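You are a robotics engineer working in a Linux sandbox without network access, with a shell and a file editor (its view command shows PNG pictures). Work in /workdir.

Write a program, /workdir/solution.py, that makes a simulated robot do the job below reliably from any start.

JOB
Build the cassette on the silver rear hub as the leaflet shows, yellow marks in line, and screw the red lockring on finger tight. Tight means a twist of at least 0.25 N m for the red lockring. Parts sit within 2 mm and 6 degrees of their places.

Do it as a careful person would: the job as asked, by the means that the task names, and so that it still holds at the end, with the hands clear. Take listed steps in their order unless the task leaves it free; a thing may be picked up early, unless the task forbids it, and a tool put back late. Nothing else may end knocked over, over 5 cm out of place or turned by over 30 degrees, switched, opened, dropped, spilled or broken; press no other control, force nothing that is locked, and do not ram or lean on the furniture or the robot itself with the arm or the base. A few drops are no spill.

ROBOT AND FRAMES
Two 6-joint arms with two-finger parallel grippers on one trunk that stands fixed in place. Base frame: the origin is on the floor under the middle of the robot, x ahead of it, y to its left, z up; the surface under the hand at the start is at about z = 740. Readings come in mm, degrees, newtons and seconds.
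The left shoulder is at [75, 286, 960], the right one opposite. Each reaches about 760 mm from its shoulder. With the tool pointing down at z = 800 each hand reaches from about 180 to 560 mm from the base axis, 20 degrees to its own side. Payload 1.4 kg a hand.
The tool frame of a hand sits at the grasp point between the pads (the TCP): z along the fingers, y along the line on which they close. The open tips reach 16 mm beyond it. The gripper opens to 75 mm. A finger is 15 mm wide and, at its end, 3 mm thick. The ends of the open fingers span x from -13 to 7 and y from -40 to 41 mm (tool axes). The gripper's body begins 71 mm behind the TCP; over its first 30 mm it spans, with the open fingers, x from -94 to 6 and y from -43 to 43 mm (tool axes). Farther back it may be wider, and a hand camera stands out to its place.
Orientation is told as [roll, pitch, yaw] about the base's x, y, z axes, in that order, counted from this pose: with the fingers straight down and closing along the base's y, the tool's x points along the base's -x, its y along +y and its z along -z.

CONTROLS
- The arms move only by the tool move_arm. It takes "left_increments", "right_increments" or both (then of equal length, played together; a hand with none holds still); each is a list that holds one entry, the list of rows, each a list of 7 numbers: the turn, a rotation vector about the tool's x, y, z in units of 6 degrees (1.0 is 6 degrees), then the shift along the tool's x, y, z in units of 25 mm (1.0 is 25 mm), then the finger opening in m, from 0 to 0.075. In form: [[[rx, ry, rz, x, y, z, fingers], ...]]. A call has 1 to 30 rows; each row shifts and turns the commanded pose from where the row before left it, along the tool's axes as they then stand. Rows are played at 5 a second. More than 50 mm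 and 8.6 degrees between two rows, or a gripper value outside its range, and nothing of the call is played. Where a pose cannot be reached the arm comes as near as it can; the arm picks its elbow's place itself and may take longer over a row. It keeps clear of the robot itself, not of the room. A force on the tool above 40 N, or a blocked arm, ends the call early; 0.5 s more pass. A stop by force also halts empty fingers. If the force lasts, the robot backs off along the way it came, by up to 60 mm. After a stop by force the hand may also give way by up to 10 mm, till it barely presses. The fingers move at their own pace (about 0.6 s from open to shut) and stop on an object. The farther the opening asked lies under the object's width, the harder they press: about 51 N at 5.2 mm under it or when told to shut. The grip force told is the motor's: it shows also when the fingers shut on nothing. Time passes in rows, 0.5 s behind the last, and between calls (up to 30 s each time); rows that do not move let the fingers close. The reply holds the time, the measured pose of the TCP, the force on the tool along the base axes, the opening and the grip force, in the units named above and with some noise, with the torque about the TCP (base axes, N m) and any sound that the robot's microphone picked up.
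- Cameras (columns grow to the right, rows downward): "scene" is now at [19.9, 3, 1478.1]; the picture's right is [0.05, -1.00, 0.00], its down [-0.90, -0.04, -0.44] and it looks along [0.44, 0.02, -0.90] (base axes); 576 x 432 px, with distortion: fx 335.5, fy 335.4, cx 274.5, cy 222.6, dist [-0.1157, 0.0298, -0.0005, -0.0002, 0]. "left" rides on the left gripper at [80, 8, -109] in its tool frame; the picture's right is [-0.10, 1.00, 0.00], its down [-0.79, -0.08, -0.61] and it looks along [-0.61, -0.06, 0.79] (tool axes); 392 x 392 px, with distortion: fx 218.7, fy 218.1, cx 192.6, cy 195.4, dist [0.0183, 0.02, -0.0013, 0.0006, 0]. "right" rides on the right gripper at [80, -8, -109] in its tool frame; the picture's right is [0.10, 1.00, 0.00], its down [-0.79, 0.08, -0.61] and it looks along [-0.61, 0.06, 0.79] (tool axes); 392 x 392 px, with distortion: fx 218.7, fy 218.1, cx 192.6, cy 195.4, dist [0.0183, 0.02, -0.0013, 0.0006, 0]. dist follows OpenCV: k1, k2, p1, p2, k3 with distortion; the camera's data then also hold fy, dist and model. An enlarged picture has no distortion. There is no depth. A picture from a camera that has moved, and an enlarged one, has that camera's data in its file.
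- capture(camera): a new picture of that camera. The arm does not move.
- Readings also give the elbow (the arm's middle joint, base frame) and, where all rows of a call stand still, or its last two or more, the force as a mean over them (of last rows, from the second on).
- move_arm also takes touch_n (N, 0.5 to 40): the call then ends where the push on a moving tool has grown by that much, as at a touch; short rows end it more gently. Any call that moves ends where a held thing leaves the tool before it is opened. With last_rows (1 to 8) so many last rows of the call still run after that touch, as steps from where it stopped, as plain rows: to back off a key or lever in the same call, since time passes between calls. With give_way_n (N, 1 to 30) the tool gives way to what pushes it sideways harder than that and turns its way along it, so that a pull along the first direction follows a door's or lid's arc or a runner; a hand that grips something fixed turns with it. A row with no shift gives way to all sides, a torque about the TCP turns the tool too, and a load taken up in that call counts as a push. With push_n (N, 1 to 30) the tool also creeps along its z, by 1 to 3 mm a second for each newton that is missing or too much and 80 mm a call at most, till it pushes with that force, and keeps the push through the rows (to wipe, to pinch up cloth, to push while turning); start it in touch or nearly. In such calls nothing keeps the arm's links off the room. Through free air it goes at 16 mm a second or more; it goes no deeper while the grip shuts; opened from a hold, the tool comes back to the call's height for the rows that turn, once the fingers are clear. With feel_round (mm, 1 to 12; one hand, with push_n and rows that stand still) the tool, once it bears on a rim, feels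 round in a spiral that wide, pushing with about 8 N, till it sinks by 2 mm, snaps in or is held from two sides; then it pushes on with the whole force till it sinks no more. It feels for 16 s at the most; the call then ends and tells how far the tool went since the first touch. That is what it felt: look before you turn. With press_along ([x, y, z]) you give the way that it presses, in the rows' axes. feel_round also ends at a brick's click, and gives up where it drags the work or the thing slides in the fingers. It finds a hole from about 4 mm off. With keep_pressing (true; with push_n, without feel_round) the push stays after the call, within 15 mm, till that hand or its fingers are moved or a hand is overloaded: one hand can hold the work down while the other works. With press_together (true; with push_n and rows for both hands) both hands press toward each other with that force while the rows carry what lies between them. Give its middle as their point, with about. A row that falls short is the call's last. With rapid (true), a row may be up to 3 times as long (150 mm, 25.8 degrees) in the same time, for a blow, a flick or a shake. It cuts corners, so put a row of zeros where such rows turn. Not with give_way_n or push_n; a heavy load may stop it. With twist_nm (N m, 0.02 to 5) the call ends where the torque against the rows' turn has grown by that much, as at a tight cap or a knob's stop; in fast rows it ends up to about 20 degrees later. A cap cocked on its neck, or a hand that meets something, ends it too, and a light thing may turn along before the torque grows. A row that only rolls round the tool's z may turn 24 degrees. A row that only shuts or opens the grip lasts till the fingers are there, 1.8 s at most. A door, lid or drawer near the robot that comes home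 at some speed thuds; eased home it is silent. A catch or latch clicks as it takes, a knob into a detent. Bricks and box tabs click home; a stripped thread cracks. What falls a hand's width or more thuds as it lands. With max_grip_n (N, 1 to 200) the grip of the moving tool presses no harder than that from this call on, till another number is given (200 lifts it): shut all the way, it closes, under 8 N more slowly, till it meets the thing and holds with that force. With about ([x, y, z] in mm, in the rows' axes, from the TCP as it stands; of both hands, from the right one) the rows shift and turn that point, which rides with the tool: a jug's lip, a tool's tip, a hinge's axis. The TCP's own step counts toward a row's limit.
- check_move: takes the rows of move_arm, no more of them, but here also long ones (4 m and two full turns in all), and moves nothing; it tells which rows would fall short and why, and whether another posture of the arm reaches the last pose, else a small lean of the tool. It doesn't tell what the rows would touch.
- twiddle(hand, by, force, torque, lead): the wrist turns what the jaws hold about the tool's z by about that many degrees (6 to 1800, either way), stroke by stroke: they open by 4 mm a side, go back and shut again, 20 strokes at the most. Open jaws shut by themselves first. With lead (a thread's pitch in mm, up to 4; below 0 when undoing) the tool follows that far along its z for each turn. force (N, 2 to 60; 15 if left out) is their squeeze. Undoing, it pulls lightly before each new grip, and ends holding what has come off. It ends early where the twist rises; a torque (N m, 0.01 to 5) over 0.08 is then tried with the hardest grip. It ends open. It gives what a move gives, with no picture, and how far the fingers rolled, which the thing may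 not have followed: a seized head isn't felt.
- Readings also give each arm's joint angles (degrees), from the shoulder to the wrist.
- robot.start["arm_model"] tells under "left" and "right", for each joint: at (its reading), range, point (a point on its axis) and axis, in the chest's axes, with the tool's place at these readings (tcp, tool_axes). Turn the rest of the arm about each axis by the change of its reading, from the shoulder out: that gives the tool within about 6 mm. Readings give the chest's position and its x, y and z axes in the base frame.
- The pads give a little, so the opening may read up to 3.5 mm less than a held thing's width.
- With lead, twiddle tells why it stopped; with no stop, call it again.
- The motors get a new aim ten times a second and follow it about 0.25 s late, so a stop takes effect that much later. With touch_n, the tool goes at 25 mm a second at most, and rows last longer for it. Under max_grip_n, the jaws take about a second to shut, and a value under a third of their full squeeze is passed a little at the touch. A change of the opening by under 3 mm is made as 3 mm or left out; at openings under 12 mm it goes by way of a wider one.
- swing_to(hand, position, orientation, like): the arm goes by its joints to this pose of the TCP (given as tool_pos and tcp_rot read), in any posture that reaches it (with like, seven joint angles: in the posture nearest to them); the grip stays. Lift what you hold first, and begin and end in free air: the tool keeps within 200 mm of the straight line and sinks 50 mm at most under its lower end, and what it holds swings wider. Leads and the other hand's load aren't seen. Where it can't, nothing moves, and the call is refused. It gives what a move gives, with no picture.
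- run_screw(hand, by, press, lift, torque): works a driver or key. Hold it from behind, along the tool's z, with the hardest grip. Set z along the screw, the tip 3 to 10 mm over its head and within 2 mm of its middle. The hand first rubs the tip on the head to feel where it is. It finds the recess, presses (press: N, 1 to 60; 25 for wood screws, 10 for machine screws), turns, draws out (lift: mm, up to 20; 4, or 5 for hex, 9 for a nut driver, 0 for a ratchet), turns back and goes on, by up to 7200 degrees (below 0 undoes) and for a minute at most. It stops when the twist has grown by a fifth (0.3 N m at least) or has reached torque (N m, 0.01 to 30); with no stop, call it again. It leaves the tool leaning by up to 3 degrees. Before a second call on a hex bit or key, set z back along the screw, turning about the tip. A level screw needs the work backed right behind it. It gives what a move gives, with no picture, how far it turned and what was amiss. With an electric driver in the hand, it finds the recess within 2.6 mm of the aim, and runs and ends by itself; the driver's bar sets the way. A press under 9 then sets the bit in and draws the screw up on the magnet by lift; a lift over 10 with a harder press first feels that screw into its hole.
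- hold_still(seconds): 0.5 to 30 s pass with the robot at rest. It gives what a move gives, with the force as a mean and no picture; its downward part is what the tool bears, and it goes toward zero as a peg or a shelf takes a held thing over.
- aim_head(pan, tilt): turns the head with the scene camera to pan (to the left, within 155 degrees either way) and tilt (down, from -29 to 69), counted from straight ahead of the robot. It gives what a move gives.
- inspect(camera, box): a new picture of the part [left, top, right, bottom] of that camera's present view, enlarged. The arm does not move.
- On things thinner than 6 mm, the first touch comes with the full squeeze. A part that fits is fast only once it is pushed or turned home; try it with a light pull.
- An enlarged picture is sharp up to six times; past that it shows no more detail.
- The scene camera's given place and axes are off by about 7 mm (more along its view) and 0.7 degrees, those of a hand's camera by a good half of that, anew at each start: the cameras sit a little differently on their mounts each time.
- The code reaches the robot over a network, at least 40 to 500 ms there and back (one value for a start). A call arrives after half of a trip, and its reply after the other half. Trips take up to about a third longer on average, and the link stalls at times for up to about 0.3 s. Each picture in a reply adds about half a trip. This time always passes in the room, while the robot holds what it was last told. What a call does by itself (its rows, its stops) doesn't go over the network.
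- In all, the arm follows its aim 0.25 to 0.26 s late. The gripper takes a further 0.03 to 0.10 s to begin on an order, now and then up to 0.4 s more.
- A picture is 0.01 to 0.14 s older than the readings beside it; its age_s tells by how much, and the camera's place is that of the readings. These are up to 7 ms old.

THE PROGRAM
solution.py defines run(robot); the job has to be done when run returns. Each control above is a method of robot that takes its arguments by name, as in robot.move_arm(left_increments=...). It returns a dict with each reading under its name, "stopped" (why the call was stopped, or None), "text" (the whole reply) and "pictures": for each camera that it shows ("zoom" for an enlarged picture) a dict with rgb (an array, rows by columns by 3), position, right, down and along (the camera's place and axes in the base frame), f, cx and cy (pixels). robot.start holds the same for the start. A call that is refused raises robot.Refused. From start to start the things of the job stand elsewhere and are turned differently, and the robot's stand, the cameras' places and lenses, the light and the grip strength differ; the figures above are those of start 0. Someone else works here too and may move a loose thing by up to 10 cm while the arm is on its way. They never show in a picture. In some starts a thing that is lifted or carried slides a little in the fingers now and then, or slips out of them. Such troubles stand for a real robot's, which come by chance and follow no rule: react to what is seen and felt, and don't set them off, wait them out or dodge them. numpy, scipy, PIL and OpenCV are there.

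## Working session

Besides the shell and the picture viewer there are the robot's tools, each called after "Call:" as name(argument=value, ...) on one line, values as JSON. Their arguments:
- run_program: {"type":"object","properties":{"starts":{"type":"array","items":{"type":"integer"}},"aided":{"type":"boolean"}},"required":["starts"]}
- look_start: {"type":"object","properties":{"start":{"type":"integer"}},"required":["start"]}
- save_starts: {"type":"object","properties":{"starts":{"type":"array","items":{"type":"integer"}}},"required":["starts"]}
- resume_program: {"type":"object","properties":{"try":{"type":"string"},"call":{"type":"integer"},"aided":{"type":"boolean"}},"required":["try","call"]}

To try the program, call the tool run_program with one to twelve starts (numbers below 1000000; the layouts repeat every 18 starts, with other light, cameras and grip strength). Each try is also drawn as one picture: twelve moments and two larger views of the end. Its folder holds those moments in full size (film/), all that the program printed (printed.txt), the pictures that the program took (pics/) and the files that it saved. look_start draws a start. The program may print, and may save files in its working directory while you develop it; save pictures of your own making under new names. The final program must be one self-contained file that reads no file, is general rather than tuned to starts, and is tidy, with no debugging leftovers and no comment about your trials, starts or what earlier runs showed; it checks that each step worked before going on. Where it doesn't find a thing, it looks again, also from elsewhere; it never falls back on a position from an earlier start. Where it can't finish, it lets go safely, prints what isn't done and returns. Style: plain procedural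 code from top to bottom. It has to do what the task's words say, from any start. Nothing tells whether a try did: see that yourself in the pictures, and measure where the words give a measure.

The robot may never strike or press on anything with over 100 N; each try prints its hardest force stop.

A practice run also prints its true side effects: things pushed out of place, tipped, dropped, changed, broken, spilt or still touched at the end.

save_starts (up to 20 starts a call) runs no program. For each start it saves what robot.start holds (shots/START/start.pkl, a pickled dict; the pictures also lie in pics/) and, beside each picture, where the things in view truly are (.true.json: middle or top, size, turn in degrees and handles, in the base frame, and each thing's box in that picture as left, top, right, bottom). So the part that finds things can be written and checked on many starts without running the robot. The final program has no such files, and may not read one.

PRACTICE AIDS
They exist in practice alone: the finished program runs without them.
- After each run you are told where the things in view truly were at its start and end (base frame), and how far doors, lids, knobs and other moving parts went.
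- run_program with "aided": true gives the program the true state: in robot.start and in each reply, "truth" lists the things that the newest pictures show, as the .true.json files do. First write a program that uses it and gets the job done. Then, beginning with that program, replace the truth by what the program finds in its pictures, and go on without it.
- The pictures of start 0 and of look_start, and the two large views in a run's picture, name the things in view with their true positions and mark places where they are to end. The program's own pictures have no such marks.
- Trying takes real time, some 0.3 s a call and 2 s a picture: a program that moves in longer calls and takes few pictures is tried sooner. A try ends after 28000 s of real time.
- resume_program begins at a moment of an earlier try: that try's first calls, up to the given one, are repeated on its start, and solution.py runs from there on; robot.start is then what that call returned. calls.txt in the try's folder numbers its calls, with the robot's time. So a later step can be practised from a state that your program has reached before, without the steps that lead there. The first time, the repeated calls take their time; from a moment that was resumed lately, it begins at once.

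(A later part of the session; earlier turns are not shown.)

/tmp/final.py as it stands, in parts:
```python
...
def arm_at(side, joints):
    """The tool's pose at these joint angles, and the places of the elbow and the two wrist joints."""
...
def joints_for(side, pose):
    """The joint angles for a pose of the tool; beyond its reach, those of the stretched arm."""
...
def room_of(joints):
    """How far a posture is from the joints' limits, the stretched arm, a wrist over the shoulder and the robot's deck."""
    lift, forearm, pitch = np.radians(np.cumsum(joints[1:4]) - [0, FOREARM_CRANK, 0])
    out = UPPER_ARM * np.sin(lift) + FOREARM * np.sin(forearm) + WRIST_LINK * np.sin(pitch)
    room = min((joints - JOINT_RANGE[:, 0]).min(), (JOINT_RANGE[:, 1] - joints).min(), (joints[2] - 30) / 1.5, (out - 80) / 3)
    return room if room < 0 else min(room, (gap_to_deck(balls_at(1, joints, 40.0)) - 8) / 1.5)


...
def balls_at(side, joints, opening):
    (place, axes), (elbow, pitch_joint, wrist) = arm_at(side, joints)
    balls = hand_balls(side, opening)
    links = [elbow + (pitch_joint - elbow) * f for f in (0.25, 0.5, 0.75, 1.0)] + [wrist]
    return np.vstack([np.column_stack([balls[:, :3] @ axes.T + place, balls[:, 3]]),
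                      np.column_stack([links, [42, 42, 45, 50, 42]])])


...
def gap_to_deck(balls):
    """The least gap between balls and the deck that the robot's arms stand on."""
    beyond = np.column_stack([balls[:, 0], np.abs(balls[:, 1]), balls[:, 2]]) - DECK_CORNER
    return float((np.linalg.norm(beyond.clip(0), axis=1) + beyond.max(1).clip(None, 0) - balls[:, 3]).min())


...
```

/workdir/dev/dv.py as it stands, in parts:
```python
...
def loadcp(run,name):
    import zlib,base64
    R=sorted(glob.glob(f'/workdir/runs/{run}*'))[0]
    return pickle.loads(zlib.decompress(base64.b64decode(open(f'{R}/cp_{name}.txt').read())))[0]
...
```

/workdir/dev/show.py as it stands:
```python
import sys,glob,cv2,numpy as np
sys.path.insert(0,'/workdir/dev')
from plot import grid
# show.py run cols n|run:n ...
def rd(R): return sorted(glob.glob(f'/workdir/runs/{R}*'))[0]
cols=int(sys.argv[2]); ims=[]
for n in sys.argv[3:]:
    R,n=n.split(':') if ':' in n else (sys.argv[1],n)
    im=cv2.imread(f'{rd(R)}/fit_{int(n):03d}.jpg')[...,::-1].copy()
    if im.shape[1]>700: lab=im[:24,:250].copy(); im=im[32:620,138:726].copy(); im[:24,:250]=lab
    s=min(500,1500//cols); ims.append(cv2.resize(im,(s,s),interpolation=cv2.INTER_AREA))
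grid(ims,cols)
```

Call:
run_program(starts=[90,91,92,93,94,95,97,98,99,103], aided=true)

```text
start 90: the program ran to its end; ended at 2392 s after 1244 calls; force stops 0; side effects: none; picture: runs/056_start90/film.png
truly, at the start (base frame, mm): twenty-eight-tooth sprocket middle [450.0, 320.0, 770.0], turned -78.0 degrees; black spacer ring middle [275.0, -130.0, 772.0], turned -90.0 degrees; twenty-four-tooth sprocket middle [455.0, 165.0, 770.0], turned -105.0 degrees; black spacer ring middle [275.0, -205.0, 772.0], turned -90.0 degrees; twenty-one-tooth sprocket middle [290.0, 330.0, 770.0], turned -70.0 degrees; black spacer ring middle [275.0, -280.0, 772.0], turned -90.0 degrees; nineteen-tooth sprocket middle [305.0, 205.0, 770.0], turned -98.0 degrees; black spacer ring middle [360.0, -130.0, 772.0], turned -90.0 degrees; seventeen-tooth sprocket middle [465.0, -145.0, 770.0], turned -76.0 degrees; black spacer ring middle [360.0, -205.0, 772.0], turned -90.0 degrees; fifteen-tooth sprocket middle [290.0, 95.0, 770.0], turned -108.0 degrees; black spacer ring middle [360.0, -280.0, 772.0], turned -90.0 degrees; thirteen-tooth sprocket middle [470.0, -340.0, 770.0], turned -81.0 degrees; eleven-tooth sprocket middle [470.0, -248.0, 771.0], turned -102.0 degrees; red lockring middle [325.0, -355.0, 766.0], turned -90.0 degrees; cassette job board middle [375.0, -5.0, 756.0], turned -90.0 degrees
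truly, at the end (base frame, mm): twenty-eight-tooth sprocket middle [435.0, -5.0, 848.0], turned -90.0 degrees; black spacer ring middle [435.0, -5.0, 855.0], turned -89.0 degrees; twenty-four-tooth sprocket middle [435.0, -5.0, 853.0], turned -90.0 degrees; black spacer ring middle [435.0, -5.0, 864.0], turned -91.0 degrees; twenty-one-tooth sprocket middle [435.0, -5.0, 857.0], turned -91.0 degrees; black spacer ring middle [435.0, -5.0, 874.0], turned -91.0 degrees; nineteen-tooth sprocket middle [435.0, -5.0, 862.0], turned -91.0 degrees; black spacer ring middle [435.0, -5.0, 850.0], turned -91.0 degrees; seventeen-tooth sprocket middle [435.0, -5.0, 867.0], turned -91.0 degrees; black spacer ring middle [435.0, -5.0, 860.0], turned -92.0 degrees; fifteen-tooth sprocket middle [435.0, -5.0, 871.0], turned -91.0 degrees; black spacer ring middle [435.0, -5.0, 869.0], turned -91.0 degrees; thirteen-tooth sprocket middle [435.0, -5.0, 876.0], turned -91.0 degrees; eleven-tooth sprocket middle [435.0, -5.0, 879.0], turned -91.0 degrees; red lockring middle [435.0, -5.0, 881.0], turned -164.0 degrees
Looking again, because forced drop.
Looking again, because the right arm was stopped in row 7 (right hand): the held thing left the tool; the commanded pose is now the measured one.
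Looking again, because forced drop.
Looking again, because forced drop.
Looking again, because forced drop.
The cassette is built and the lockring is tight.

start 91: the program ran to its end; ended at 2110 s after 1487 calls; force stops 0; side effects: none; picture: runs/056_start91/film.png
truly, at the start (base frame, mm): twenty-eight-tooth sprocket middle [500.0, 320.0, 770.0], turned -78.0 degrees; black spacer ring middle [325.0, -130.0, 772.0], turned -90.0 degrees; twenty-four-tooth sprocket middle [505.0, 165.0, 770.0], turned -105.0 degrees; black spacer ring middle [325.0, -205.0, 772.0], turned -90.0 degrees; twenty-one-tooth sprocket middle [340.0, 330.0, 770.0], turned -70.0 degrees; black spacer ring middle [325.0, -280.0, 772.0], turned -90.0 degrees; nineteen-tooth sprocket middle [355.0, 205.0, 770.0], turned -98.0 degrees; black spacer ring middle [410.0, -130.0, 772.0], turned -90.0 degrees; seventeen-tooth sprocket middle [515.0, -145.0, 770.0], turned -76.0 degrees; black spacer ring middle [410.0, -205.0, 772.0], turned -90.0 degrees; fifteen-tooth sprocket middle [340.0, 95.0, 770.0], turned -108.0 degrees; black spacer ring middle [410.0, -280.0, 772.0], turned -90.0 degrees; thirteen-tooth sprocket middle [520.0, -340.0, 770.0], turned -81.0 degrees; eleven-tooth sprocket middle [520.0, -248.0, 771.0], turned -102.0 degrees; red lockring middle [375.0, -355.0, 766.0], turned -90.0 degrees; cassette job board middle [425.0, -5.0, 756.0], turned -90.0 degrees
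truly, at the end (base frame, mm): twenty-eight-tooth sprocket middle [485.0, -5.0, 848.0], turned -90.0 degrees; black spacer ring middle [485.0, -5.0, 855.0], turned -90.0 degrees; twenty-four-tooth sprocket middle [485.0, -5.0, 853.0], turned -90.0 degrees; black spacer ring middle [485.0, -5.0, 864.0], turned -90.0 degrees; twenty-one-tooth sprocket middle [485.0, -5.0, 857.0], turned -90.0 degrees; black spacer ring middle [485.0, -5.0, 873.0], turned -90.0 degrees; nineteen-tooth sprocket middle [485.0, -5.0, 862.0], turned -90.0 degrees; black spacer ring middle [485.0, -5.0, 850.0], turned -89.0 degrees; seventeen-tooth sprocket middle [485.0, -5.0, 867.0], turned -90.0 degrees; black spacer ring middle [485.0, -4.0, 860.0], turned -89.0 degrees; fifteen-tooth sprocket middle [485.0, -5.0, 871.0], turned -90.0 degrees; black spacer ring middle [485.0, -5.0, 869.0], turned -88.0 degrees; thirteen-tooth sprocket middle [485.0, -5.0, 876.0], turned -90.0 degrees; eleven-tooth sprocket middle [485.0, -5.0, 879.0], turned -90.0 degrees; red lockring middle [408.0, -319.0, 754.0], turned 22.0 degrees
Looking again, because forced drop.
Looking again, because forced drop.
Looking again, because forced drop.
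Looking again, because forced drop.
Looking again, because the lockring can't be found.
Looking again, because the fallen lockring can't be made out.
Looking again, because the fallen lockring can't be made out.
Looking again, because the lockring can't be found.
Looking again, because the fallen lockring can't be made out.
Looking again, because the lockring can't be found.
Stopped, because the fallen lockring can't be made out. Not done: putting on the lockring, tightening the lockring.

start 92: the program ran to its end; ended at 2230 s after 1379 calls; force stops 1, the hardest at 40 N; side effects: none; picture: runs/056_start92/film.png
truly, at the start (base frame, mm): twenty-eight-tooth sprocket middle [450.0, 270.0, 770.0], turned -78.0 degrees; black spacer ring middle [275.0, -180.0, 772.0], turned -90.0 degrees; twenty-four-tooth sprocket middle [455.0, 115.0, 770.0], turned -105.0 degrees; black spacer ring middle [275.0, -255.0, 772.0], turned -90.0 degrees; twenty-one-tooth sprocket middle [290.0, 280.0, 770.0], turned -70.0 degrees; black spacer ring middle [275.0, -330.0, 772.0], turned -90.0 degrees; nineteen-tooth sprocket middle [305.0, 155.0, 770.0], turned -98.0 degrees; black spacer ring middle [360.0, -180.0, 772.0], turned -90.0 degrees; seventeen-tooth sprocket middle [465.0, -195.0, 770.0], turned -76.0 degrees; black spacer ring middle [360.0, -255.0, 772.0], turned -90.0 degrees; fifteen-tooth sprocket middle [290.0, 45.0, 770.0], turned -108.0 degrees; black spacer ring middle [360.0, -330.0, 772.0], turned -90.0 degrees; thirteen-tooth sprocket middle [470.0, -390.0, 770.0], turned -81.0 degrees; eleven-tooth sprocket middle [470.0, -298.0, 771.0], turned -102.0 degrees; red lockring middle [325.0, -405.0, 766.0], turned -90.0 degrees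; cassette job board middle [375.0, -55.0, 756.0], turned -90.0 degrees
truly, at the end (base frame, mm): twenty-eight-tooth sprocket middle [435.0, -54.0, 848.0], turned -90.0 degrees; black spacer ring middle [435.0, -55.0, 855.0], turned -89.0 degrees; twenty-four-tooth sprocket middle [435.0, -55.0, 853.0], turned -90.0 degrees; black spacer ring middle [435.0, -55.0, 864.0], turned 18.0 degrees; twenty-one-tooth sprocket middle [435.0, -55.0, 857.0], turned -90.0 degrees; nineteen-tooth sprocket middle [435.0, -55.0, 862.0], turned -90.0 degrees; black spacer ring middle [435.0, -55.0, 850.0], turned -87.0 degrees; seventeen-tooth sprocket middle [435.0, -55.0, 867.0], turned -90.0 degrees; black spacer ring middle [436.0, -55.0, 860.0], turned -88.0 degrees; fifteen-tooth sprocket middle [435.0, -54.0, 871.0], turned -90.0 degrees; black spacer ring middle [435.0, -55.0, 869.0], turned -89.0 degrees; thirteen-tooth sprocket middle [435.0, -55.0, 876.0], turned -90.0 degrees; eleven-tooth sprocket middle [435.0, -54.0, 879.0], turned -90.0 degrees; red lockring middle [435.0, -55.0, 881.0], turned -88.0 degrees
Looking again, because forced drop.
Looking again, because forced drop.
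Looking again, because forced drop.
Looking again, because forced drop.
Looking again, because the right arm was stopped in row 4 (right hand): the force on the tool passed its limit at 40 N (the readings are from after the stop); the commanded pose is now the measured one.
The cassette is built and the lockring is tight.

start 93: the program ran to its end; ended at 2126 s after 1247 calls; force stops 0; side effects: none; picture: runs/056_start93/film.png
truly, at the start (base frame, mm): twenty-eight-tooth sprocket middle [500.0, 420.0, 770.0], turned -78.0 degrees; black spacer ring middle [325.0, -30.0, 772.0], turned -90.0 degrees; twenty-four-tooth sprocket middle [505.0, 265.0, 770.0], turned -105.0 degrees; black spacer ring middle [325.0, -105.0, 772.0], turned -90.0 degrees; twenty-one-tooth sprocket middle [340.0, 430.0, 770.0], turned -70.0 degrees; black spacer ring middle [325.0, -180.0, 772.0], turned -90.0 degrees; nineteen-tooth sprocket middle [355.0, 305.0, 770.0], turned -98.0 degrees; black spacer ring middle [410.0, -30.0, 772.0], turned -90.0 degrees; seventeen-tooth sprocket middle [515.0, -45.0, 770.0], turned -76.0 degrees; black spacer ring middle [410.0, -105.0, 772.0], turned -90.0 degrees; fifteen-tooth sprocket middle [340.0, 195.0, 770.0], turned -108.0 degrees; black spacer ring middle [410.0, -180.0, 772.0], turned -90.0 degrees; thirteen-tooth sprocket middle [520.0, -240.0, 770.0], turned -81.0 degrees; eleven-tooth sprocket middle [520.0, -148.0, 771.0], turned -102.0 degrees; red lockring middle [375.0, -255.0, 766.0], turned -90.0 degrees; cassette job board middle [425.0, 95.0, 756.0], turned -90.0 degrees
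truly, at the end (base frame, mm): twenty-eight-tooth sprocket middle [485.0, 95.0, 848.0], turned -90.0 degrees; black spacer ring middle [485.0, 95.0, 855.0], turned -93.0 degrees; twenty-four-tooth sprocket middle [485.0, 95.0, 853.0], turned -91.0 degrees; black spacer ring middle [485.0, 95.0, 864.0], turned -92.0 degrees; twenty-one-tooth sprocket middle [485.0, 95.0, 857.0], turned -91.0 degrees; nineteen-tooth sprocket middle [485.0, 95.0, 862.0], turned -91.0 degrees; black spacer ring middle [485.0, 95.0, 850.0], turned -93.0 degrees; seventeen-tooth sprocket middle [485.0, 95.0, 867.0], turned -91.0 degrees; black spacer ring middle [485.0, 95.0, 860.0], turned -98.0 degrees; fifteen-tooth sprocket middle [485.0, 95.0, 871.0], turned -91.0 degrees; black spacer ring middle [485.0, 95.0, 869.0], turned -91.0 degrees; thirteen-tooth sprocket middle [485.0, 95.0, 876.0], turned -91.0 degrees; eleven-tooth sprocket middle [485.0, 95.0, 879.0], turned -91.0 degrees; red lockring middle [485.0, 95.0, 881.0], turned -150.0 degrees
Looking again, because forced drop.
Looking again, because forced drop.
Looking again, because forced drop.
Looking again, because forced drop.
Looking again, because the 13-tooth sprocket doesn't go onto the splines.
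The cassette is built and the lockring is tight.

start 94: the program ran to its end; ended at 2957 s after 1336 calls; force stops 1, the hardest at 40 N; side effects: none; picture: runs/056_start94/film.png
truly, at the start (base frame, mm): twenty-eight-tooth sprocket middle [450.0, 370.0, 770.0], turned -78.0 degrees; black spacer ring middle [275.0, -80.0, 772.0], turned -90.0 degrees; twenty-four-tooth sprocket middle [455.0, 215.0, 770.0], turned -105.0 degrees; black spacer ring middle [275.0, -155.0, 772.0], turned -90.0 degrees; twenty-one-tooth sprocket middle [290.0, 380.0, 770.0], turned -70.0 degrees; black spacer ring middle [275.0, -230.0, 772.0], turned -90.0 degrees; nineteen-tooth sprocket middle [305.0, 255.0, 770.0], turned -98.0 degrees; black spacer ring middle [360.0, -80.0, 772.0], turned -90.0 degrees; seventeen-tooth sprocket middle [465.0, -95.0, 770.0], turned -76.0 degrees; black spacer ring middle [360.0, -155.0, 772.0], turned -90.0 degrees; fifteen-tooth sprocket middle [290.0, 145.0, 770.0], turned -108.0 degrees; black spacer ring middle [360.0, -230.0, 772.0], turned -90.0 degrees; thirteen-tooth sprocket middle [470.0, -290.0, 770.0], turned -81.0 degrees; eleven-tooth sprocket middle [470.0, -198.0, 771.0], turned -102.0 degrees; red lockring middle [325.0, -305.0, 766.0], turned -90.0 degrees; silver rear hub middle [435.0, 45.0, 819.0], turned -90.0 degrees
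truly, at the end (base frame, mm): twenty-eight-tooth sprocket middle [435.0, 46.0, 848.0], turned -90.0 degrees; black spacer ring middle [436.0, 46.0, 855.0], turned 133.0 degrees; twenty-four-tooth sprocket middle [435.0, 46.0, 853.0], turned -91.0 degrees; twenty-one-tooth sprocket middle [436.0, 45.0, 857.0], turned -91.0 degrees; nineteen-tooth sprocket middle [436.0, 45.0, 862.0], turned -91.0 degrees; black spacer ring middle [436.0, 46.0, 850.0], turned -92.0 degrees; seventeen-tooth sprocket middle [436.0, 45.0, 867.0], turned -91.0 degrees; black spacer ring middle [436.0, 45.0, 860.0], turned -91.0 degrees; fifteen-tooth sprocket middle [436.0, 45.0, 871.0], turned -91.0 degrees; thirteen-tooth sprocket middle [436.0, 45.0, 876.0], turned -91.0 degrees; eleven-tooth sprocket middle [435.0, 46.0, 879.0], turned -91.0 degrees; red lockring middle [436.0, 45.0, 881.0], turned -156.0 degrees
Looking again, because forced drop.
Looking again, because forced drop.
Looking again, because forced drop.
Looking again, because the spacer doesn't go onto the splines.
Looking again, because forced drop.
Looking again, because the right arm was stopped in row 4 (right hand): the force on the tool passed its limit at 40 N (the readings are from after the stop); the commanded pose is now the measured one.
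The cassette is built and the lockring is tight.

start 95: the program ran to its end; ended at 2633 s after 1361 calls; force stops 0; side effects: none; picture: runs/056_start95/film.png
truly, at the start (base frame, mm): twenty-eight-tooth sprocket middle [450.0, 320.0, 770.0], turned -78.0 degrees; black spacer ring middle [275.0, -130.0, 772.0], turned -90.0 degrees; twenty-four-tooth sprocket middle [455.0, 165.0, 770.0], turned -105.0 degrees; black spacer ring middle [275.0, -205.0, 772.0], turned -90.0 degrees; twenty-one-tooth sprocket middle [290.0, 330.0, 770.0], turned -70.0 degrees; black spacer ring middle [275.0, -280.0, 772.0], turned -90.0 degrees; nineteen-tooth sprocket middle [305.0, 205.0, 770.0], turned -98.0 degrees; black spacer ring middle [360.0, -130.0, 772.0], turned -90.0 degrees; seventeen-tooth sprocket middle [465.0, -145.0, 770.0], turned -76.0 degrees; black spacer ring middle [360.0, -205.0, 772.0], turned -90.0 degrees; fifteen-tooth sprocket middle [290.0, 95.0, 770.0], turned -108.0 degrees; black spacer ring middle [360.0, -280.0, 772.0], turned -90.0 degrees; thirteen-tooth sprocket middle [470.0, -340.0, 770.0], turned -81.0 degrees; eleven-tooth sprocket middle [470.0, -248.0, 771.0], turned -102.0 degrees; red lockring middle [325.0, -355.0, 766.0], turned -90.0 degrees; cassette job board middle [375.0, -5.0, 756.0], turned -90.0 degrees
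truly, at the end (base frame, mm): twenty-eight-tooth sprocket middle [435.0, -5.0, 848.0], turned -90.0 degrees; black spacer ring middle [435.0, -5.0, 855.0], turned -90.0 degrees; twenty-four-tooth sprocket middle [435.0, -5.0, 853.0], turned -90.0 degrees; black spacer ring middle [435.0, -5.0, 864.0], turned -91.0 degrees; twenty-one-tooth sprocket middle [435.0, -5.0, 857.0], turned -91.0 degrees; nineteen-tooth sprocket middle [435.0, -5.0, 862.0], turned -91.0 degrees; black spacer ring middle [435.0, -5.0, 850.0], turned -90.0 degrees; seventeen-tooth sprocket middle [435.0, -5.0, 867.0], turned -91.0 degrees; black spacer ring middle [435.0, -5.0, 860.0], turned -78.0 degrees; fifteen-tooth sprocket middle [435.0, -5.0, 871.0], turned -91.0 degrees; black spacer ring middle [435.0, -5.0, 869.0], turned -70.0 degrees; thirteen-tooth sprocket middle [435.0, -5.0, 876.0], turned -91.0 degrees; eleven-tooth sprocket middle [435.0, -5.0, 879.0], turned -91.0 degrees; red lockring middle [435.0, -5.0, 881.0], turned -150.0 degrees
Looking again, because forced drop.
Looking again, because forced drop.
Looking again, because the spacer is not where it was.
Looking again, because forced drop.
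Looking again, because forced drop.
The cassette is built and the lockring is tight.

start 97: the program ran to its end; ended at 880 s after 546 calls; force stops 0; side effects: none; picture: runs/056_start97/film.png
truly, at the start (base frame, mm): twenty-eight-tooth sprocket middle [500.0, 270.0, 770.0], turned -78.0 degrees; black spacer ring middle [325.0, -180.0, 772.0], turned -90.0 degrees; twenty-four-tooth sprocket middle [505.0, 115.0, 770.0], turned -105.0 degrees; black spacer ring middle [325.0, -255.0, 772.0], turned -90.0 degrees; twenty-one-tooth sprocket middle [340.0, 280.0, 770.0], turned -70.0 degrees; black spacer ring middle [325.0, -330.0, 772.0], turned -90.0 degrees; nineteen-tooth sprocket middle [355.0, 155.0, 770.0], turned -98.0 degrees; black spacer ring middle [410.0, -180.0, 772.0], turned -90.0 degrees; seventeen-tooth sprocket middle [515.0, -195.0, 770.0], turned -76.0 degrees; black spacer ring middle [410.0, -255.0, 772.0], turned -90.0 degrees; fifteen-tooth sprocket middle [340.0, 45.0, 770.0], turned -108.0 degrees; black spacer ring middle [410.0, -330.0, 772.0], turned -90.0 degrees; thirteen-tooth sprocket middle [520.0, -390.0, 770.0], turned -81.0 degrees; eleven-tooth sprocket middle [520.0, -298.0, 771.0], turned -102.0 degrees; red lockring middle [375.0, -405.0, 766.0], turned -90.0 degrees; cassette job board middle [425.0, -55.0, 756.0], turned -90.0 degrees
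truly, at the end (base frame, mm): twenty-eight-tooth sprocket middle [485.0, -55.0, 848.0], turned -90.0 degrees; twenty-four-tooth sprocket middle [485.0, -55.0, 853.0], turned -90.0 degrees; black spacer ring middle [315.0, -257.0, 767.0], turned -93.0 degrees; twenty-one-tooth sprocket middle [485.0, -55.0, 857.0], turned -90.0 degrees; black spacer ring middle [325.0, -330.0, 772.0], turned -90.0 degrees; nineteen-tooth sprocket middle [485.0, -55.0, 862.0], turned -90.0 degrees; seventeen-tooth sprocket middle [515.0, -195.0, 770.0], turned -76.0 degrees; fifteen-tooth sprocket middle [340.0, 45.0, 770.0], turned -108.0 degrees; black spacer ring middle [410.0, -330.0, 772.0], turned -90.0 degrees; thirteen-tooth sprocket middle [520.0, -390.0, 770.0], turned -81.0 degrees; eleven-tooth sprocket middle [520.0, -298.0, 771.0], turned -102.0 degrees; red lockring middle [375.0, -405.0, 766.0], turned -90.0 degrees
Looking again, because forced drop.
Looking again, because the right arm was short of its aim.
Looking again, because the right arm was short of its aim.
Looking again, because the right arm was short of its aim.
Looking again, because the right arm was short of its aim.
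Looking again, because the right arm was short of its aim.
Looking again, because the right arm was short of its aim.
Stopped, because the right arm was short of its aim. Not done: putting on the spacer, putting on the 17-tooth sprocket, putting on the spacer, putting on the 15-tooth sprocket, putting on the spacer, putting on the 13-tooth sprocket, putting on the 11-tooth sprocket, putting on the lockring, tightening the lockring.

start 98: the program ran to its end; ended at 2401 s after 1357 calls; force stops 0; side effects: none; picture: runs/056_start98/film.png
truly, at the start (base frame, mm): twenty-eight-tooth sprocket middle [550.0, 370.0, 770.0], turned -78.0 degrees; black spacer ring middle [375.0, -80.0, 772.0], turned -90.0 degrees; twenty-four-tooth sprocket middle [555.0, 215.0, 770.0], turned -105.0 degrees; black spacer ring middle [375.0, -155.0, 772.0], turned -90.0 degrees; twenty-one-tooth sprocket middle [390.0, 380.0, 770.0], turned -70.0 degrees; black spacer ring middle [375.0, -230.0, 772.0], turned -90.0 degrees; nineteen-tooth sprocket middle [405.0, 255.0, 770.0], turned -98.0 degrees; black spacer ring middle [460.0, -80.0, 772.0], turned -90.0 degrees; seventeen-tooth sprocket middle [565.0, -95.0, 770.0], turned -76.0 degrees; black spacer ring middle [460.0, -155.0, 772.0], turned -90.0 degrees; fifteen-tooth sprocket middle [390.0, 145.0, 770.0], turned -108.0 degrees; black spacer ring middle [460.0, -230.0, 772.0], turned -90.0 degrees; thirteen-tooth sprocket middle [570.0, -290.0, 770.0], turned -81.0 degrees; eleven-tooth sprocket middle [570.0, -198.0, 771.0], turned -102.0 degrees; red lockring middle [425.0, -305.0, 766.0], turned -90.0 degrees; cassette job board middle [475.0, 45.0, 756.0], turned -90.0 degrees
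truly, at the end (base frame, mm): twenty-eight-tooth sprocket middle [535.0, 46.0, 848.0], turned -90.0 degrees; black spacer ring middle [535.0, 46.0, 855.0], turned -91.0 degrees; twenty-four-tooth sprocket middle [535.0, 45.0, 853.0], turned -90.0 degrees; black spacer ring middle [535.0, 46.0, 864.0], turned -36.0 degrees; twenty-one-tooth sprocket middle [535.0, 46.0, 857.0], turned -91.0 degrees; black spacer ring middle [535.0, 46.0, 874.0], turned -93.0 degrees; nineteen-tooth sprocket middle [536.0, 45.0, 862.0], turned -91.0 degrees; black spacer ring middle [536.0, 45.0, 850.0], turned 2.0 degrees; seventeen-tooth sprocket middle [535.0, 46.0, 867.0], turned -90.0 degrees; black spacer ring middle [535.0, 45.0, 860.0], turned -91.0 degrees; fifteen-tooth sprocket middle [535.0, 45.0, 871.0], turned -91.0 degrees; black spacer ring middle [535.0, 45.0, 869.0], turned -91.0 degrees; thirteen-tooth sprocket middle [535.0, 45.0, 876.0], turned -91.0 degrees; eleven-tooth sprocket middle [535.0, 46.0, 879.0], turned -91.0 degrees; red lockring middle [535.0, 45.0, 881.0], turned -144.0 degrees
Looking again, because forced drop.
Looking again, because forced drop.
Looking again, because forced drop.
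Looking again, because the spacer doesn't go onto the splines.
Looking again, because the spacer doesn't go onto the splines.
Looking again, because forced drop.
The cassette is built and the lockring is tight.

start 99: the program ran to its end; ended at 2109 s after 1208 calls; force stops 0; side effects: none; picture: runs/056_start99/film.png
truly, at the start (base frame, mm): twenty-eight-tooth sprocket middle [550.0, 320.0, 770.0], turned -78.0 degrees; black spacer ring middle [375.0, -130.0, 772.0], turned -90.0 degrees; twenty-four-tooth sprocket middle [555.0, 165.0, 770.0], turned -105.0 degrees; black spacer ring middle [375.0, -205.0, 772.0], turned -90.0 degrees; twenty-one-tooth sprocket middle [390.0, 330.0, 770.0], turned -70.0 degrees; black spacer ring middle [375.0, -280.0, 772.0], turned -90.0 degrees; nineteen-tooth sprocket middle [405.0, 205.0, 770.0], turned -98.0 degrees; black spacer ring middle [460.0, -130.0, 772.0], turned -90.0 degrees; seventeen-tooth sprocket middle [565.0, -145.0, 770.0], turned -76.0 degrees; black spacer ring middle [460.0, -205.0, 772.0], turned -90.0 degrees; fifteen-tooth sprocket middle [390.0, 95.0, 770.0], turned -108.0 degrees; black spacer ring middle [460.0, -280.0, 772.0], turned -90.0 degrees; eleven-tooth sprocket middle [570.0, -248.0, 771.0], turned -102.0 degrees; red lockring middle [425.0, -355.0, 766.0], turned -90.0 degrees; cassette job board middle [475.0, -5.0, 756.0], turned -90.0 degrees; silver rear hub middle [535.0, -5.0, 819.0], turned -90.0 degrees
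truly, at the end (base frame, mm): twenty-eight-tooth sprocket middle [535.0, -5.0, 848.0], turned -90.0 degrees; twenty-four-tooth sprocket middle [535.0, -5.0, 853.0], turned -91.0 degrees; twenty-one-tooth sprocket middle [535.0, -5.0, 857.0], turned -91.0 degrees; black spacer ring middle [535.0, -5.0, 874.0], turned -89.0 degrees; nineteen-tooth sprocket middle [535.0, -5.0, 862.0], turned -91.0 degrees; seventeen-tooth sprocket middle [535.0, -5.0, 867.0], turned -90.0 degrees; fifteen-tooth sprocket middle [535.0, -5.0, 871.0], turned -91.0 degrees; thirteen-tooth sprocket middle [535.0, -5.0, 876.0], turned -91.0 degrees; eleven-tooth sprocket middle [535.0, -5.0, 879.0], turned -91.0 degrees; red lockring middle [535.0, -5.0, 881.0], turned -140.0 degrees
Looking again, because forced drop.
Looking again, because forced drop.
Looking again, because forced drop.
Looking again, because forced drop.
The cassette is built and the lockring is tight.

start 103: the program ran to its end; ended at 2458 s after 1245 calls; force stops 0; side effects: none; picture: runs/056_start103/film.png
truly, at the start (base frame, mm): twenty-eight-tooth sprocket middle [450.0, 420.0, 770.0], turned -78.0 degrees; black spacer ring middle [275.0, -30.0, 772.0], turned -90.0 degrees; twenty-four-tooth sprocket middle [455.0, 265.0, 770.0], turned -105.0 degrees; black spacer ring middle [275.0, -105.0, 772.0], turned -90.0 degrees; twenty-one-tooth sprocket middle [290.0, 430.0, 770.0], turned -70.0 degrees; black spacer ring middle [275.0, -180.0, 772.0], turned -90.0 degrees; nineteen-tooth sprocket middle [305.0, 305.0, 770.0], turned -98.0 degrees; black spacer ring middle [360.0, -30.0, 772.0], turned -90.0 degrees; seventeen-tooth sprocket middle [465.0, -45.0, 770.0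], turned -76.0 degrees; black spacer ring middle [360.0, -105.0, 772.0], turned -90.0 degrees; fifteen-tooth sprocket middle [290.0, 195.0, 770.0], turned -108.0 degrees; black spacer ring middle [360.0, -180.0, 772.0], turned -90.0 degrees; thirteen-tooth sprocket middle [470.0, -240.0, 770.0], turned -81.0 degrees; eleven-tooth sprocket middle [470.0, -148.0, 771.0], turned -102.0 degrees; red lockring middle [325.0, -255.0, 766.0], turned -90.0 degrees; silver rear hub middle [435.0, 95.0, 819.0], turned -90.0 degrees
truly, at the end (base frame, mm): twenty-eight-tooth sprocket middle [435.0, 95.0, 848.0], turned -90.0 degrees; black spacer ring middle [435.0, 95.0, 855.0], turned -96.0 degrees; twenty-four-tooth sprocket middle [435.0, 95.0, 853.0], turned -91.0 degrees; twenty-one-tooth sprocket middle [435.0, 95.0, 857.0], turned -91.0 degrees; nineteen-tooth sprocket middle [435.0, 95.0, 862.0], turned -91.0 degrees; black spacer ring middle [435.0, 95.0, 850.0], turned -92.0 degrees; seventeen-tooth sprocket middle [435.0, 95.0, 867.0], turned -91.0 degrees; black spacer ring middle [435.0, 95.0, 860.0], turned -93.0 degrees; fifteen-tooth sprocket middle [435.0, 95.0, 871.0], turned -91.0 degrees; thirteen-tooth sprocket middle [435.0, 95.0, 876.0], turned -91.0 degrees; eleven-tooth sprocket middle [435.0, 95.0, 879.0], turned -91.0 degrees; red lockring middle [435.0, 95.0, 881.0], turned -155.0 degrees
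Looking again, because forced drop.
Looking again, because forced drop.
Looking again, because forced drop.
Looking again, because forced drop.
The cassette is built and the lockring is tight.
```

```bash
cd /workdir; L(){ sed 's/  */ /g;s/\[ /[/g;s/ \]/]/g' | cut -c1-170; }; grep -A42 "DROP spacer" runs/056_start97/log.txt | grep -Ev "mark|found [0-9l]|tier|settled" | L; grep "out of reach" runs/056_start97/texts.txt | cut -c1-420 | head -3; echo; grep -A200 "DROP lockring" runs/056_start91/log.txt | grep -Ev "mark|tier|settled|CHECKP" | head -60 | L
```

```text
[313 612s] DROP spacer 1 0.00
[313 612s] TROUBLE forced drop
[314 612s] TRUTH black spacer ring [315.0, -257.0, 767.0] -93.00 53
[314 612s] TRUTH cassette job board [425.0, -55.0, 756.0] -90.00 0
[314 612s] CHECKPOINT 7_1 314
[344 636s] found spacer [414.1 -331.8 765.5] -179.18 0.89
[344 636s] found spacer [329.1 -332.7 766.1] -178.77 0.87
[344 636s] found spacer [414.2 -258.7 763.6] -179.08 0.35
[346 636s] tipped #171 0.92 [318.3 -260.5 757.5] 52.38
[346 636s] survey 8 [485.2 -54.4 872.3] -179.18 738.76
[346 636s] RETRIEVE spacer right [3.1 44.6 2.3 2.3 1. 11.9 0.] 32.10
[348 655s] pedestal #172 0.87 0.84 [-0.5 2.3 -0. 0.1 0.3 -0.]
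[349 655s] fallen #173 0.78 [-0.4 -0.3 1.8 0.3 -0.5 0.4]
[349 655s] RETRIEVE spacer right [5.1 49.4 3.5 3.5 1. -11.9 0.] 32.10
[350 662s] TROUBLE the right arm was short of its aim
[351 662s] TRUTH black spacer ring [315.0, -257.0, 767.0] -93.00 53
[351 662s] TRUTH cassette job board [425.0, -55.0, 756.0] -90.00 0
[351 662s] CHECKPOINT 7_2 351
350  ["right hand out of reach, approached as far as the arm can: row 23 (row 23: the arm would meet the robot's body; short by 7.0 mm and 7.0 degrees)", "right joints allow a turn about the tool's z of: [0.0, -120.0]"]
382  ["right hand out of reach, approached as far as the arm can: row 23 (row 23: the arm would meet the robot's body; short by 7.0 mm and 7.0 degrees)", "right joints allow a turn about the tool's z of: [0.0, -120.0]"]
414  ["right hand out of reach, approached as far as the arm can: row 23 (row 23: the arm would meet the robot's body; short by 7.0 mm and 7.0 degrees)", "right joints allow a turn about the tool's z of: [0.0, -120.0]"]

[855 1508s] DROP lockring 2 0.00
[855 1508s] TROUBLE forced drop
[856 1508s] TRUTH red lockring [408.0, -319.0, 754.0] 22.00 180
[882 1530s] found lockring [404.7 -332.3 757.8] 0.16 0.61
[884 1530s] tipped #454 0.60 [399.9 -328. 767.1] 1.47
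[886 1530s] tipped #455 0.67 [395.2 -323.9 778.9] 58.82
[888 1530s] tipped #456 0.00 [409.6 -218. 768.6] 5.90
[890 1530s] tipped #457 0.58 [406.2 -140.8 772.2] 17.78
[892 1530s] tipped #458 0.00 [501. -43.5 777.] 39.21
[894 1530s] tipped #459 0.00 [509.2 -14. 776.9] 38.49
[896 1530s] tipped #460 0.00 [320.4 -291.2 772.6] 19.22
[898 1530s] tipped #461 0.62 [399.8 -328. 767.] 1.28
[900 1530s] tipped #462 0.28 [347. -350.4 795.1] 26.47
[902 1530s] tipped #463 0.36 [363.4 -363. 777.5] 42.90
[904 1530s] tipped #464 0.09 [338.3 -424.8 777.3] 41.51
[924 1561s] found lockring [401.9 -330.1 757.1] 0.20 0.62
[926 1561s] tipped #465 0.68 [392.5 -322.1 778.8] 56.15
[928 1561s] tipped #466 0.67 [392.5 -322.1 778.8] 56.17
[930 1561s] tipped #467 0.00 [408.1 -216.8 769.8] 9.69
[932 1561s] tipped #468 0.64 [403.6 -138.7 772.] 17.06
[934 1561s] tipped #469 0.42 [488.4 -147.6 801.8] 7.34
[936 1561s] tipped #470 0.40 [482.7 -13.8 774.5] 26.72
[938 1561s] tipped #471 0.00 [318.5 -289.7 771.1] 14.04
[940 1561s] tipped #472 0.62 [396.9 -325.9 767.1] 1.50
[942 1561s] tipped #473 0.41 [360.9 -360.5 778.6] 52.80
[944 1561s] tipped #474 0.27 [362.4 -361. 776.3] 35.54
[946 1561s] tipped #475 0.09 [334.2 -423.5 778.4] 50.64
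[966 1591s] found lockring [405.2 -333.2 758.] 0.25 0.56
[968 1591s] tipped #476 0.53 [390.7 -321.5 786.7] 9.52
[970 1591s] tipped #477 0.61 [400.6 -328.9 767.] 1.28
[972 1591s] tipped #478 0.00 [409.8 -218.9 769.] 7.12
[974 1591s] tipped #479 0.00 [407.6 -142.2 771.4] 14.87
[976 1591s] tipped #480 0.00 [499.8 -26.5 777.2] 40.91
[978 1591s] tipped #481 0.00 [516.5 21.6 777.9] 45.94
[980 1591s] tipped #482 0.34 [364.5 -363.1 778.7] 54.96
[982 1591s] tipped #483 0.57 [400.6 -328.9 767.] 1.30
[984 1591s] tipped #484 0.00 [260.8 -374.7 778.9] 65.12
[986 1591s] tipped #485 0.34 [364. -363.5 778.] 46.56
[988 1591s] tipped #486 0.08 [339.2 -425.7 777.6] 43.30
[991 1629s] pedestal #487 0.98 1.00 [-1.4 -3.8 7.6 -1.3 -0.1 -0.]
[993 1629s] tipped #488 0.32 [367.1 -369.2 765.1] 12.26
[998 1651s] pedestal #489 0.89 1.00 [-2.9 1.9 -2.4 0.3 0.6 -0.]
[1000 1651s] tipped #490 0.58 [402.4 -334.7 766.8] 0.50
[1002 1663s] survey 0 [481. -16.2 889.] 179.86 756.58
[1002 1663s] TROUBLE the lockring can't be found
[1003 1663s] TRUTH red lockring [408.0, -319.0, 754.0] 22.00 180
[1023 1665s] found lockring [404.8 -332.3 757.6] 0.08 0.60
[1025 1665s] tipped #491 0.64 [395.2 -323.9 778.9] 58.91
[1027 1665s] tipped #492 0.67 [395.1 -323.9 778.9] 58.76
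[1029 1665s] tipped #493 0.00 [409.3 -217.8 768.9] 6.93
[1031 1665s] tipped #494 0.52 [404.8 -140.3 774.] 24.76
[1033 1665s] tipped #495 0.00 [506.6 -34.5 777.5] 42.41
[1035 1665s] tipped #496 0.39 [513.2 -15.1 774.9] 28.33
[1037 1665s] tipped #497 0.41 [363.4 -362.3 778.6] 54.11
[1039 1665s] tipped #498 0.61 [399.8 -328. 767.] 1.31
[1041 1665s] tipped #499 0.00 [259.6 -379.3 778.9] 67.42
[1043 1665s] tipped #500 0.40 [363.3 -362.7 778.] 46.52
[1045 1665s] tipped #501 0.10 [337. -425.4 778.5] 51.63
[1065 1694s] found lockring [401.9 -330.4 756.8] 0.21 0.62
[1067 1694s] tipped #502 0.68 [392.5 -322.2 778.8] 56.26
```

```bash
cd /workdir; cat > /tmp/t.py <<'EOF'
exec(open('dev/dv.py').read())
b=loadcp('056_start97','7_2'); h=b.hands['right']; j=joints_for(h.side,h.read); print(h.read[0],j,room_of(j),h.offsets)
B=balls_at(1,j,40.)
g=[gap_to_deck(B[i:i+1]) for i in range(len(B))]; print(np.argsort(g)[:4],np.sort(g)[:4]); print(arm_at(-1,j)[1]); print(balls_at(-1,j,40.)[np.argsort(g)[:4]])
EOF
python3 /tmp/t.py; L(){ sed 's/  */ /g;s/\[ /[/g;s/ \]/]/g' | cut -c1-190; };  grep -B14 -A6 "STOPPED.*40 N" runs/056_start92/log.txt | L; echo; grep -B14 -A6 "STOPPED.*40 N" runs/056_start94/log.txt | L; grep -h "robot's body" runs/0[45]*/texts.txt | wc -l;  grep -l "robot's body" runs/0[45]*/texts.txt
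```

```text
[ 264.5 -263.1  930.8] [ 16.98 -35.94 143.7   40.13  97.03  -5.35] 18.67040933039569 [ 0.92  0.16 -0.21  2.57  1.63  0.46]
[ 6 44  8 10] [111.66 111.7  113.03 118.15]
(array([ -69.06, -339.4 , 1173.75]), array([ 171.59, -265.93, 1156.15]), array([ 209.21, -254.45, 1093.46]))
[[ 274.79 -284.96  919.79    2.  ]
 [ 135.93 -304.88  986.7    22.  ]
 [ 263.99 -287.06  941.31    4.  ]
 [ 255.93 -291.01  965.69    9.  ]]
[1066 1627s] CHECKPOINT 14_1 1066
[1066 1627s] tier 0
[1069 1639s] settled [1.4 0.2 -1.4 -0.4 -0.1 0.1]
[1071 1643s] tier 0
[1073 1650s] settled [0.3 -0.3 -0.1 -0.1 0. 0.3]
[1093 1651s] found lockring [292.7 43.2 762.4] -0.02 0.55
[1095 1651s] tipped #597 0.89 [314.7 -398.5 778.1] 46.20
[1095 1651s] survey 1 [433. -54.4 890.9] -178.88 756.76
[1095 1651s] RETRIEVE lockring right [3.7 27.2 3.5 3.5 0. 0. 0.] 0.00
[1095 1651s] tier 0
[1098 1661s] fallen #598 0.82 [1.6 -3. -4.2 0. 0.1 -0.]
[1099 1667s] settled [-0.4 0.4 1. 0. -0.1 -0.2]
[1100 1667s] sight #599 0.58 [-0.2 0.2 -1. -0.4 -0.2 -0.2]
[1100 1667s] close_in [0.2 -0.4 -1.5 -0.6 -0.1 -0.]
[1101 1668s] STOPPED stopped in row 4 (right hand): the force on the tool passed its limit at 40 N (the readings are from after the stop); the commanded pose is now the measured one
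[1103 1671s] TROUBLE the right arm was stopped in row 4 (right hand): the force on the tool passed its limit at 40 N (the readings are from after the stop); the commanded pose is now the mea
[1104 1671s] TRUTH red lockring [317.0, -396.0, 763.0] -99.00 48
[1104 1671s] TRUTH cassette job board [375.0, -55.0, 756.0] -90.00 0
[1104 1671s] CHECKPOINT 14_2 1104
[1104 1671s] tier 0
[1106 1680s] settled [-0.1 0.5 -1.5 0.3 0.3 0.4]

[1044 2178s] mark -32.73 -0.00
[1045 2178s] mark 98.18 0.04
[1045 2178s] found 11 [597.4 186.1 773.3] 3.55 0.40
[1046 2178s] found lockring [330.9 -315.7 767.6] -179.81 0.96
[1048 2178s] mark 163.64 3.64
[1048 2178s] tipped #495 0.84 [462.9 -217.8 762.8] 46.87
[1048 2178s] survey 2 [441.7 35.6 874.9] -179.85 741.66
[1048 2178s] RETRIEVE 11 right [28. 22.7 3.5 3.5 0. 0. 0.] 0.00
[1048 2178s] tier 0
[1051 2207s] mark 0.00 0.00
[1051 2207s] fallen #496 0.90 [1.8 0.9 -1.9 0.2 -0.3 0.2]
[1052 2218s] settled [-0.4 0.2 1.1 -0. 0. 0.1]
[1053 2218s] sight #497 0.91 [-0.2 -0.8 -0.1 0. -0.1 -0.2]
[1053 2218s] close_in [0.5 -0.6 -0.9 0. -0.2 -0.4]
[1054 2220s] STOPPED stopped in row 4 (right hand): the force on the tool passed its limit at 40 N (the readings are from after the stop); the commanded pose is now the measured one
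[1056 2224s] TROUBLE the right arm was stopped in row 4 (right hand): the force on the tool passed its limit at 40 N (the readings are from after the stop); the commanded pose is now the mea
[1057 2224s] TRUTH eleven-tooth sprocket [457.0, -206.0, 766.0] -88.00 47
[1057 2224s] CHECKPOINT 13_2 1057
[1057 2224s] tier 0
[1059 2235s] settled [-0.6 -0.1 -0.4 0.2 0.1 0.1]
[1071 2236s] mark -130.91 -0.30
7
runs/056_start97/texts.txt
```

```bash
cd /workdir; python3 dev/show.py 056_start94 3 495 496 497 056_start92:597 056_start92:598 056_start92:599; L(){ sed 's/  */ /g;s/\[ /[/g;s/ \]/]/g' | cut -c1-190; }; grep -A32 "CHECKPOINT 13_2" runs/056_start94/log.txt | grep -Ev "mark|tier|settled" | L;  grep -A32 "CHECKPOINT 14_2" runs/056_start92/log.txt | grep -Ev "mark|tier|settled" | L
```

```text
[1057 2224s] CHECKPOINT 13_2 1057
[1075 2236s] found 11 [595.4 89.1 774.8] 161.23 0.40
[1076 2236s] found lockring [330.8 -315.6 767.9] -179.83 0.95
[1078 2236s] tipped #498 0.82 [462.9 -217.8 762.8] 46.74
[1078 2236s] survey 2 [441.7 35.6 874.9] -179.85 741.66
[1078 2236s] RETRIEVE 11 right [14.9 30.9 3.5 3.5 1. 0. 0.] 0.00
[1080 2267s] pedestal #499 0.89 0.69 [1.7 1.8 -1.8 -0.4 -0.2 0.]
[1081 2267s] fallen #500 0.84 [0.8 -0.9 -0.1 0.7 -0.2 0.1]
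[1083 2276s] sight #501 0.86 [-0.4 -1.2 0.1 0. 0. -0.1]
[1083 2276s] close_in [0.5 0.7 1.5 0.4 -0.2 0.3]
[1085 2281s] sight #502 0.82 [-0.2 -0.2 0. 0. 0.2 0.]
[1085 2281s] sunk [-2.2 0. -1.7 -0. 0.6 -0.4]
[1086 2284s] fallen grip 8.10 9.04
[1089 2293s] in hand #503 0.87 [0.1 -0.6 -0.9 -1.3 -2.6 -1.4]
[1090 2293s] pedestal #504 0.93 0.82 [-1. -0.3 1.3 -0.6 -0.2 -0.]
[1092 2299s] in hand #505 0.80 [0.5 -1. 0.8 0.1 -0.3 -0.]
[1093 2299s] pedestal #506 0.97 0.67 [-0.3 -0.4 0.1 0.2 -0. 0.]
[1093 2299s] set down 22 [-1.3 -0.6 19.6 -0.1 0.1 -0.1]
[1104 1671s] CHECKPOINT 14_2 1104
[1126 1681s] found lockring [292.7 43.2 762.4] -178.91 0.55
[1128 1681s] tipped #600 0.88 [317.8 -396.8 778.3] 48.35
[1128 1681s] survey 1 [433.1 -54.4 890.7] -178.88 756.76
[1128 1681s] RETRIEVE lockring right [10.9 20.7 3.5 3.5 0. 0. 0.] 0.00
[1131 1691s] fallen #601 0.82 [1.6 -2.4 -3. -0.1 -0.2 0.1]
[1133 1696s] sight #602 0.45 [-0.3 -0.8 -0.5 -0.1 -0.1 0.]
[1133 1696s] close_in [-2.2 1.2 -1.5 0. 0.1 0.3]
[1135 1700s] sight #603 0.44 [-0.1 0.8 0. 0.1 0.1 -0.]
[1135 1700s] close_in [0.1 1.5 0.6 0. 0.1 -0.1]
[1137 1704s] sight #604 0.44 [0.9 -0.8 -0.7 0.3 -0.4 0.6]
[1137 1704s] sunk [0.2 -1.3 -0.1 0.4 -0.2 0.6]
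[1138 1706s] fallen grip 38.00 40.00
[1141 1713s] in hand #605 0.75 [-1.1 0.5 0.6 -1. 0.8 -0.]
[1142 1713s] pedestal #606 0.99 0.90 [-3. -1.1 -0.5 -1.1 0. 0.]
[1144 1717s] in hand #607 0.62 [-0.4 0.2 0.1 0.1 -0.1 -0.]
[1145 1717s] pedestal #608 1.00 0.48 [0.6 0.6 -0.1 0.1 0.2 -0.]
[1145 1717s] set down 22 [-2.1 0. 21.9 0.1 -0.2 -0.]
[1147 1721s] in hand #609 0.70 [-0.6 0.3 -0. 0.1 -0.3 -0.]
[1149 1721s] over home #610 0.68 0.94 [-0.4 0.6 -0. -0.2 -0.1 -0.]
[1149 1721s] set down 7 [-1.9 -0. 7.9 0.2 -0.3 0.]
[1151 1725s] in hand #611 0.66 [-1. 0.6 -0.4 0.1 -0. -0.]
[1153 1725s] over home #612 0.63 0.97 [0.6 0.6 0. -0.2 -0.1 0.]
```

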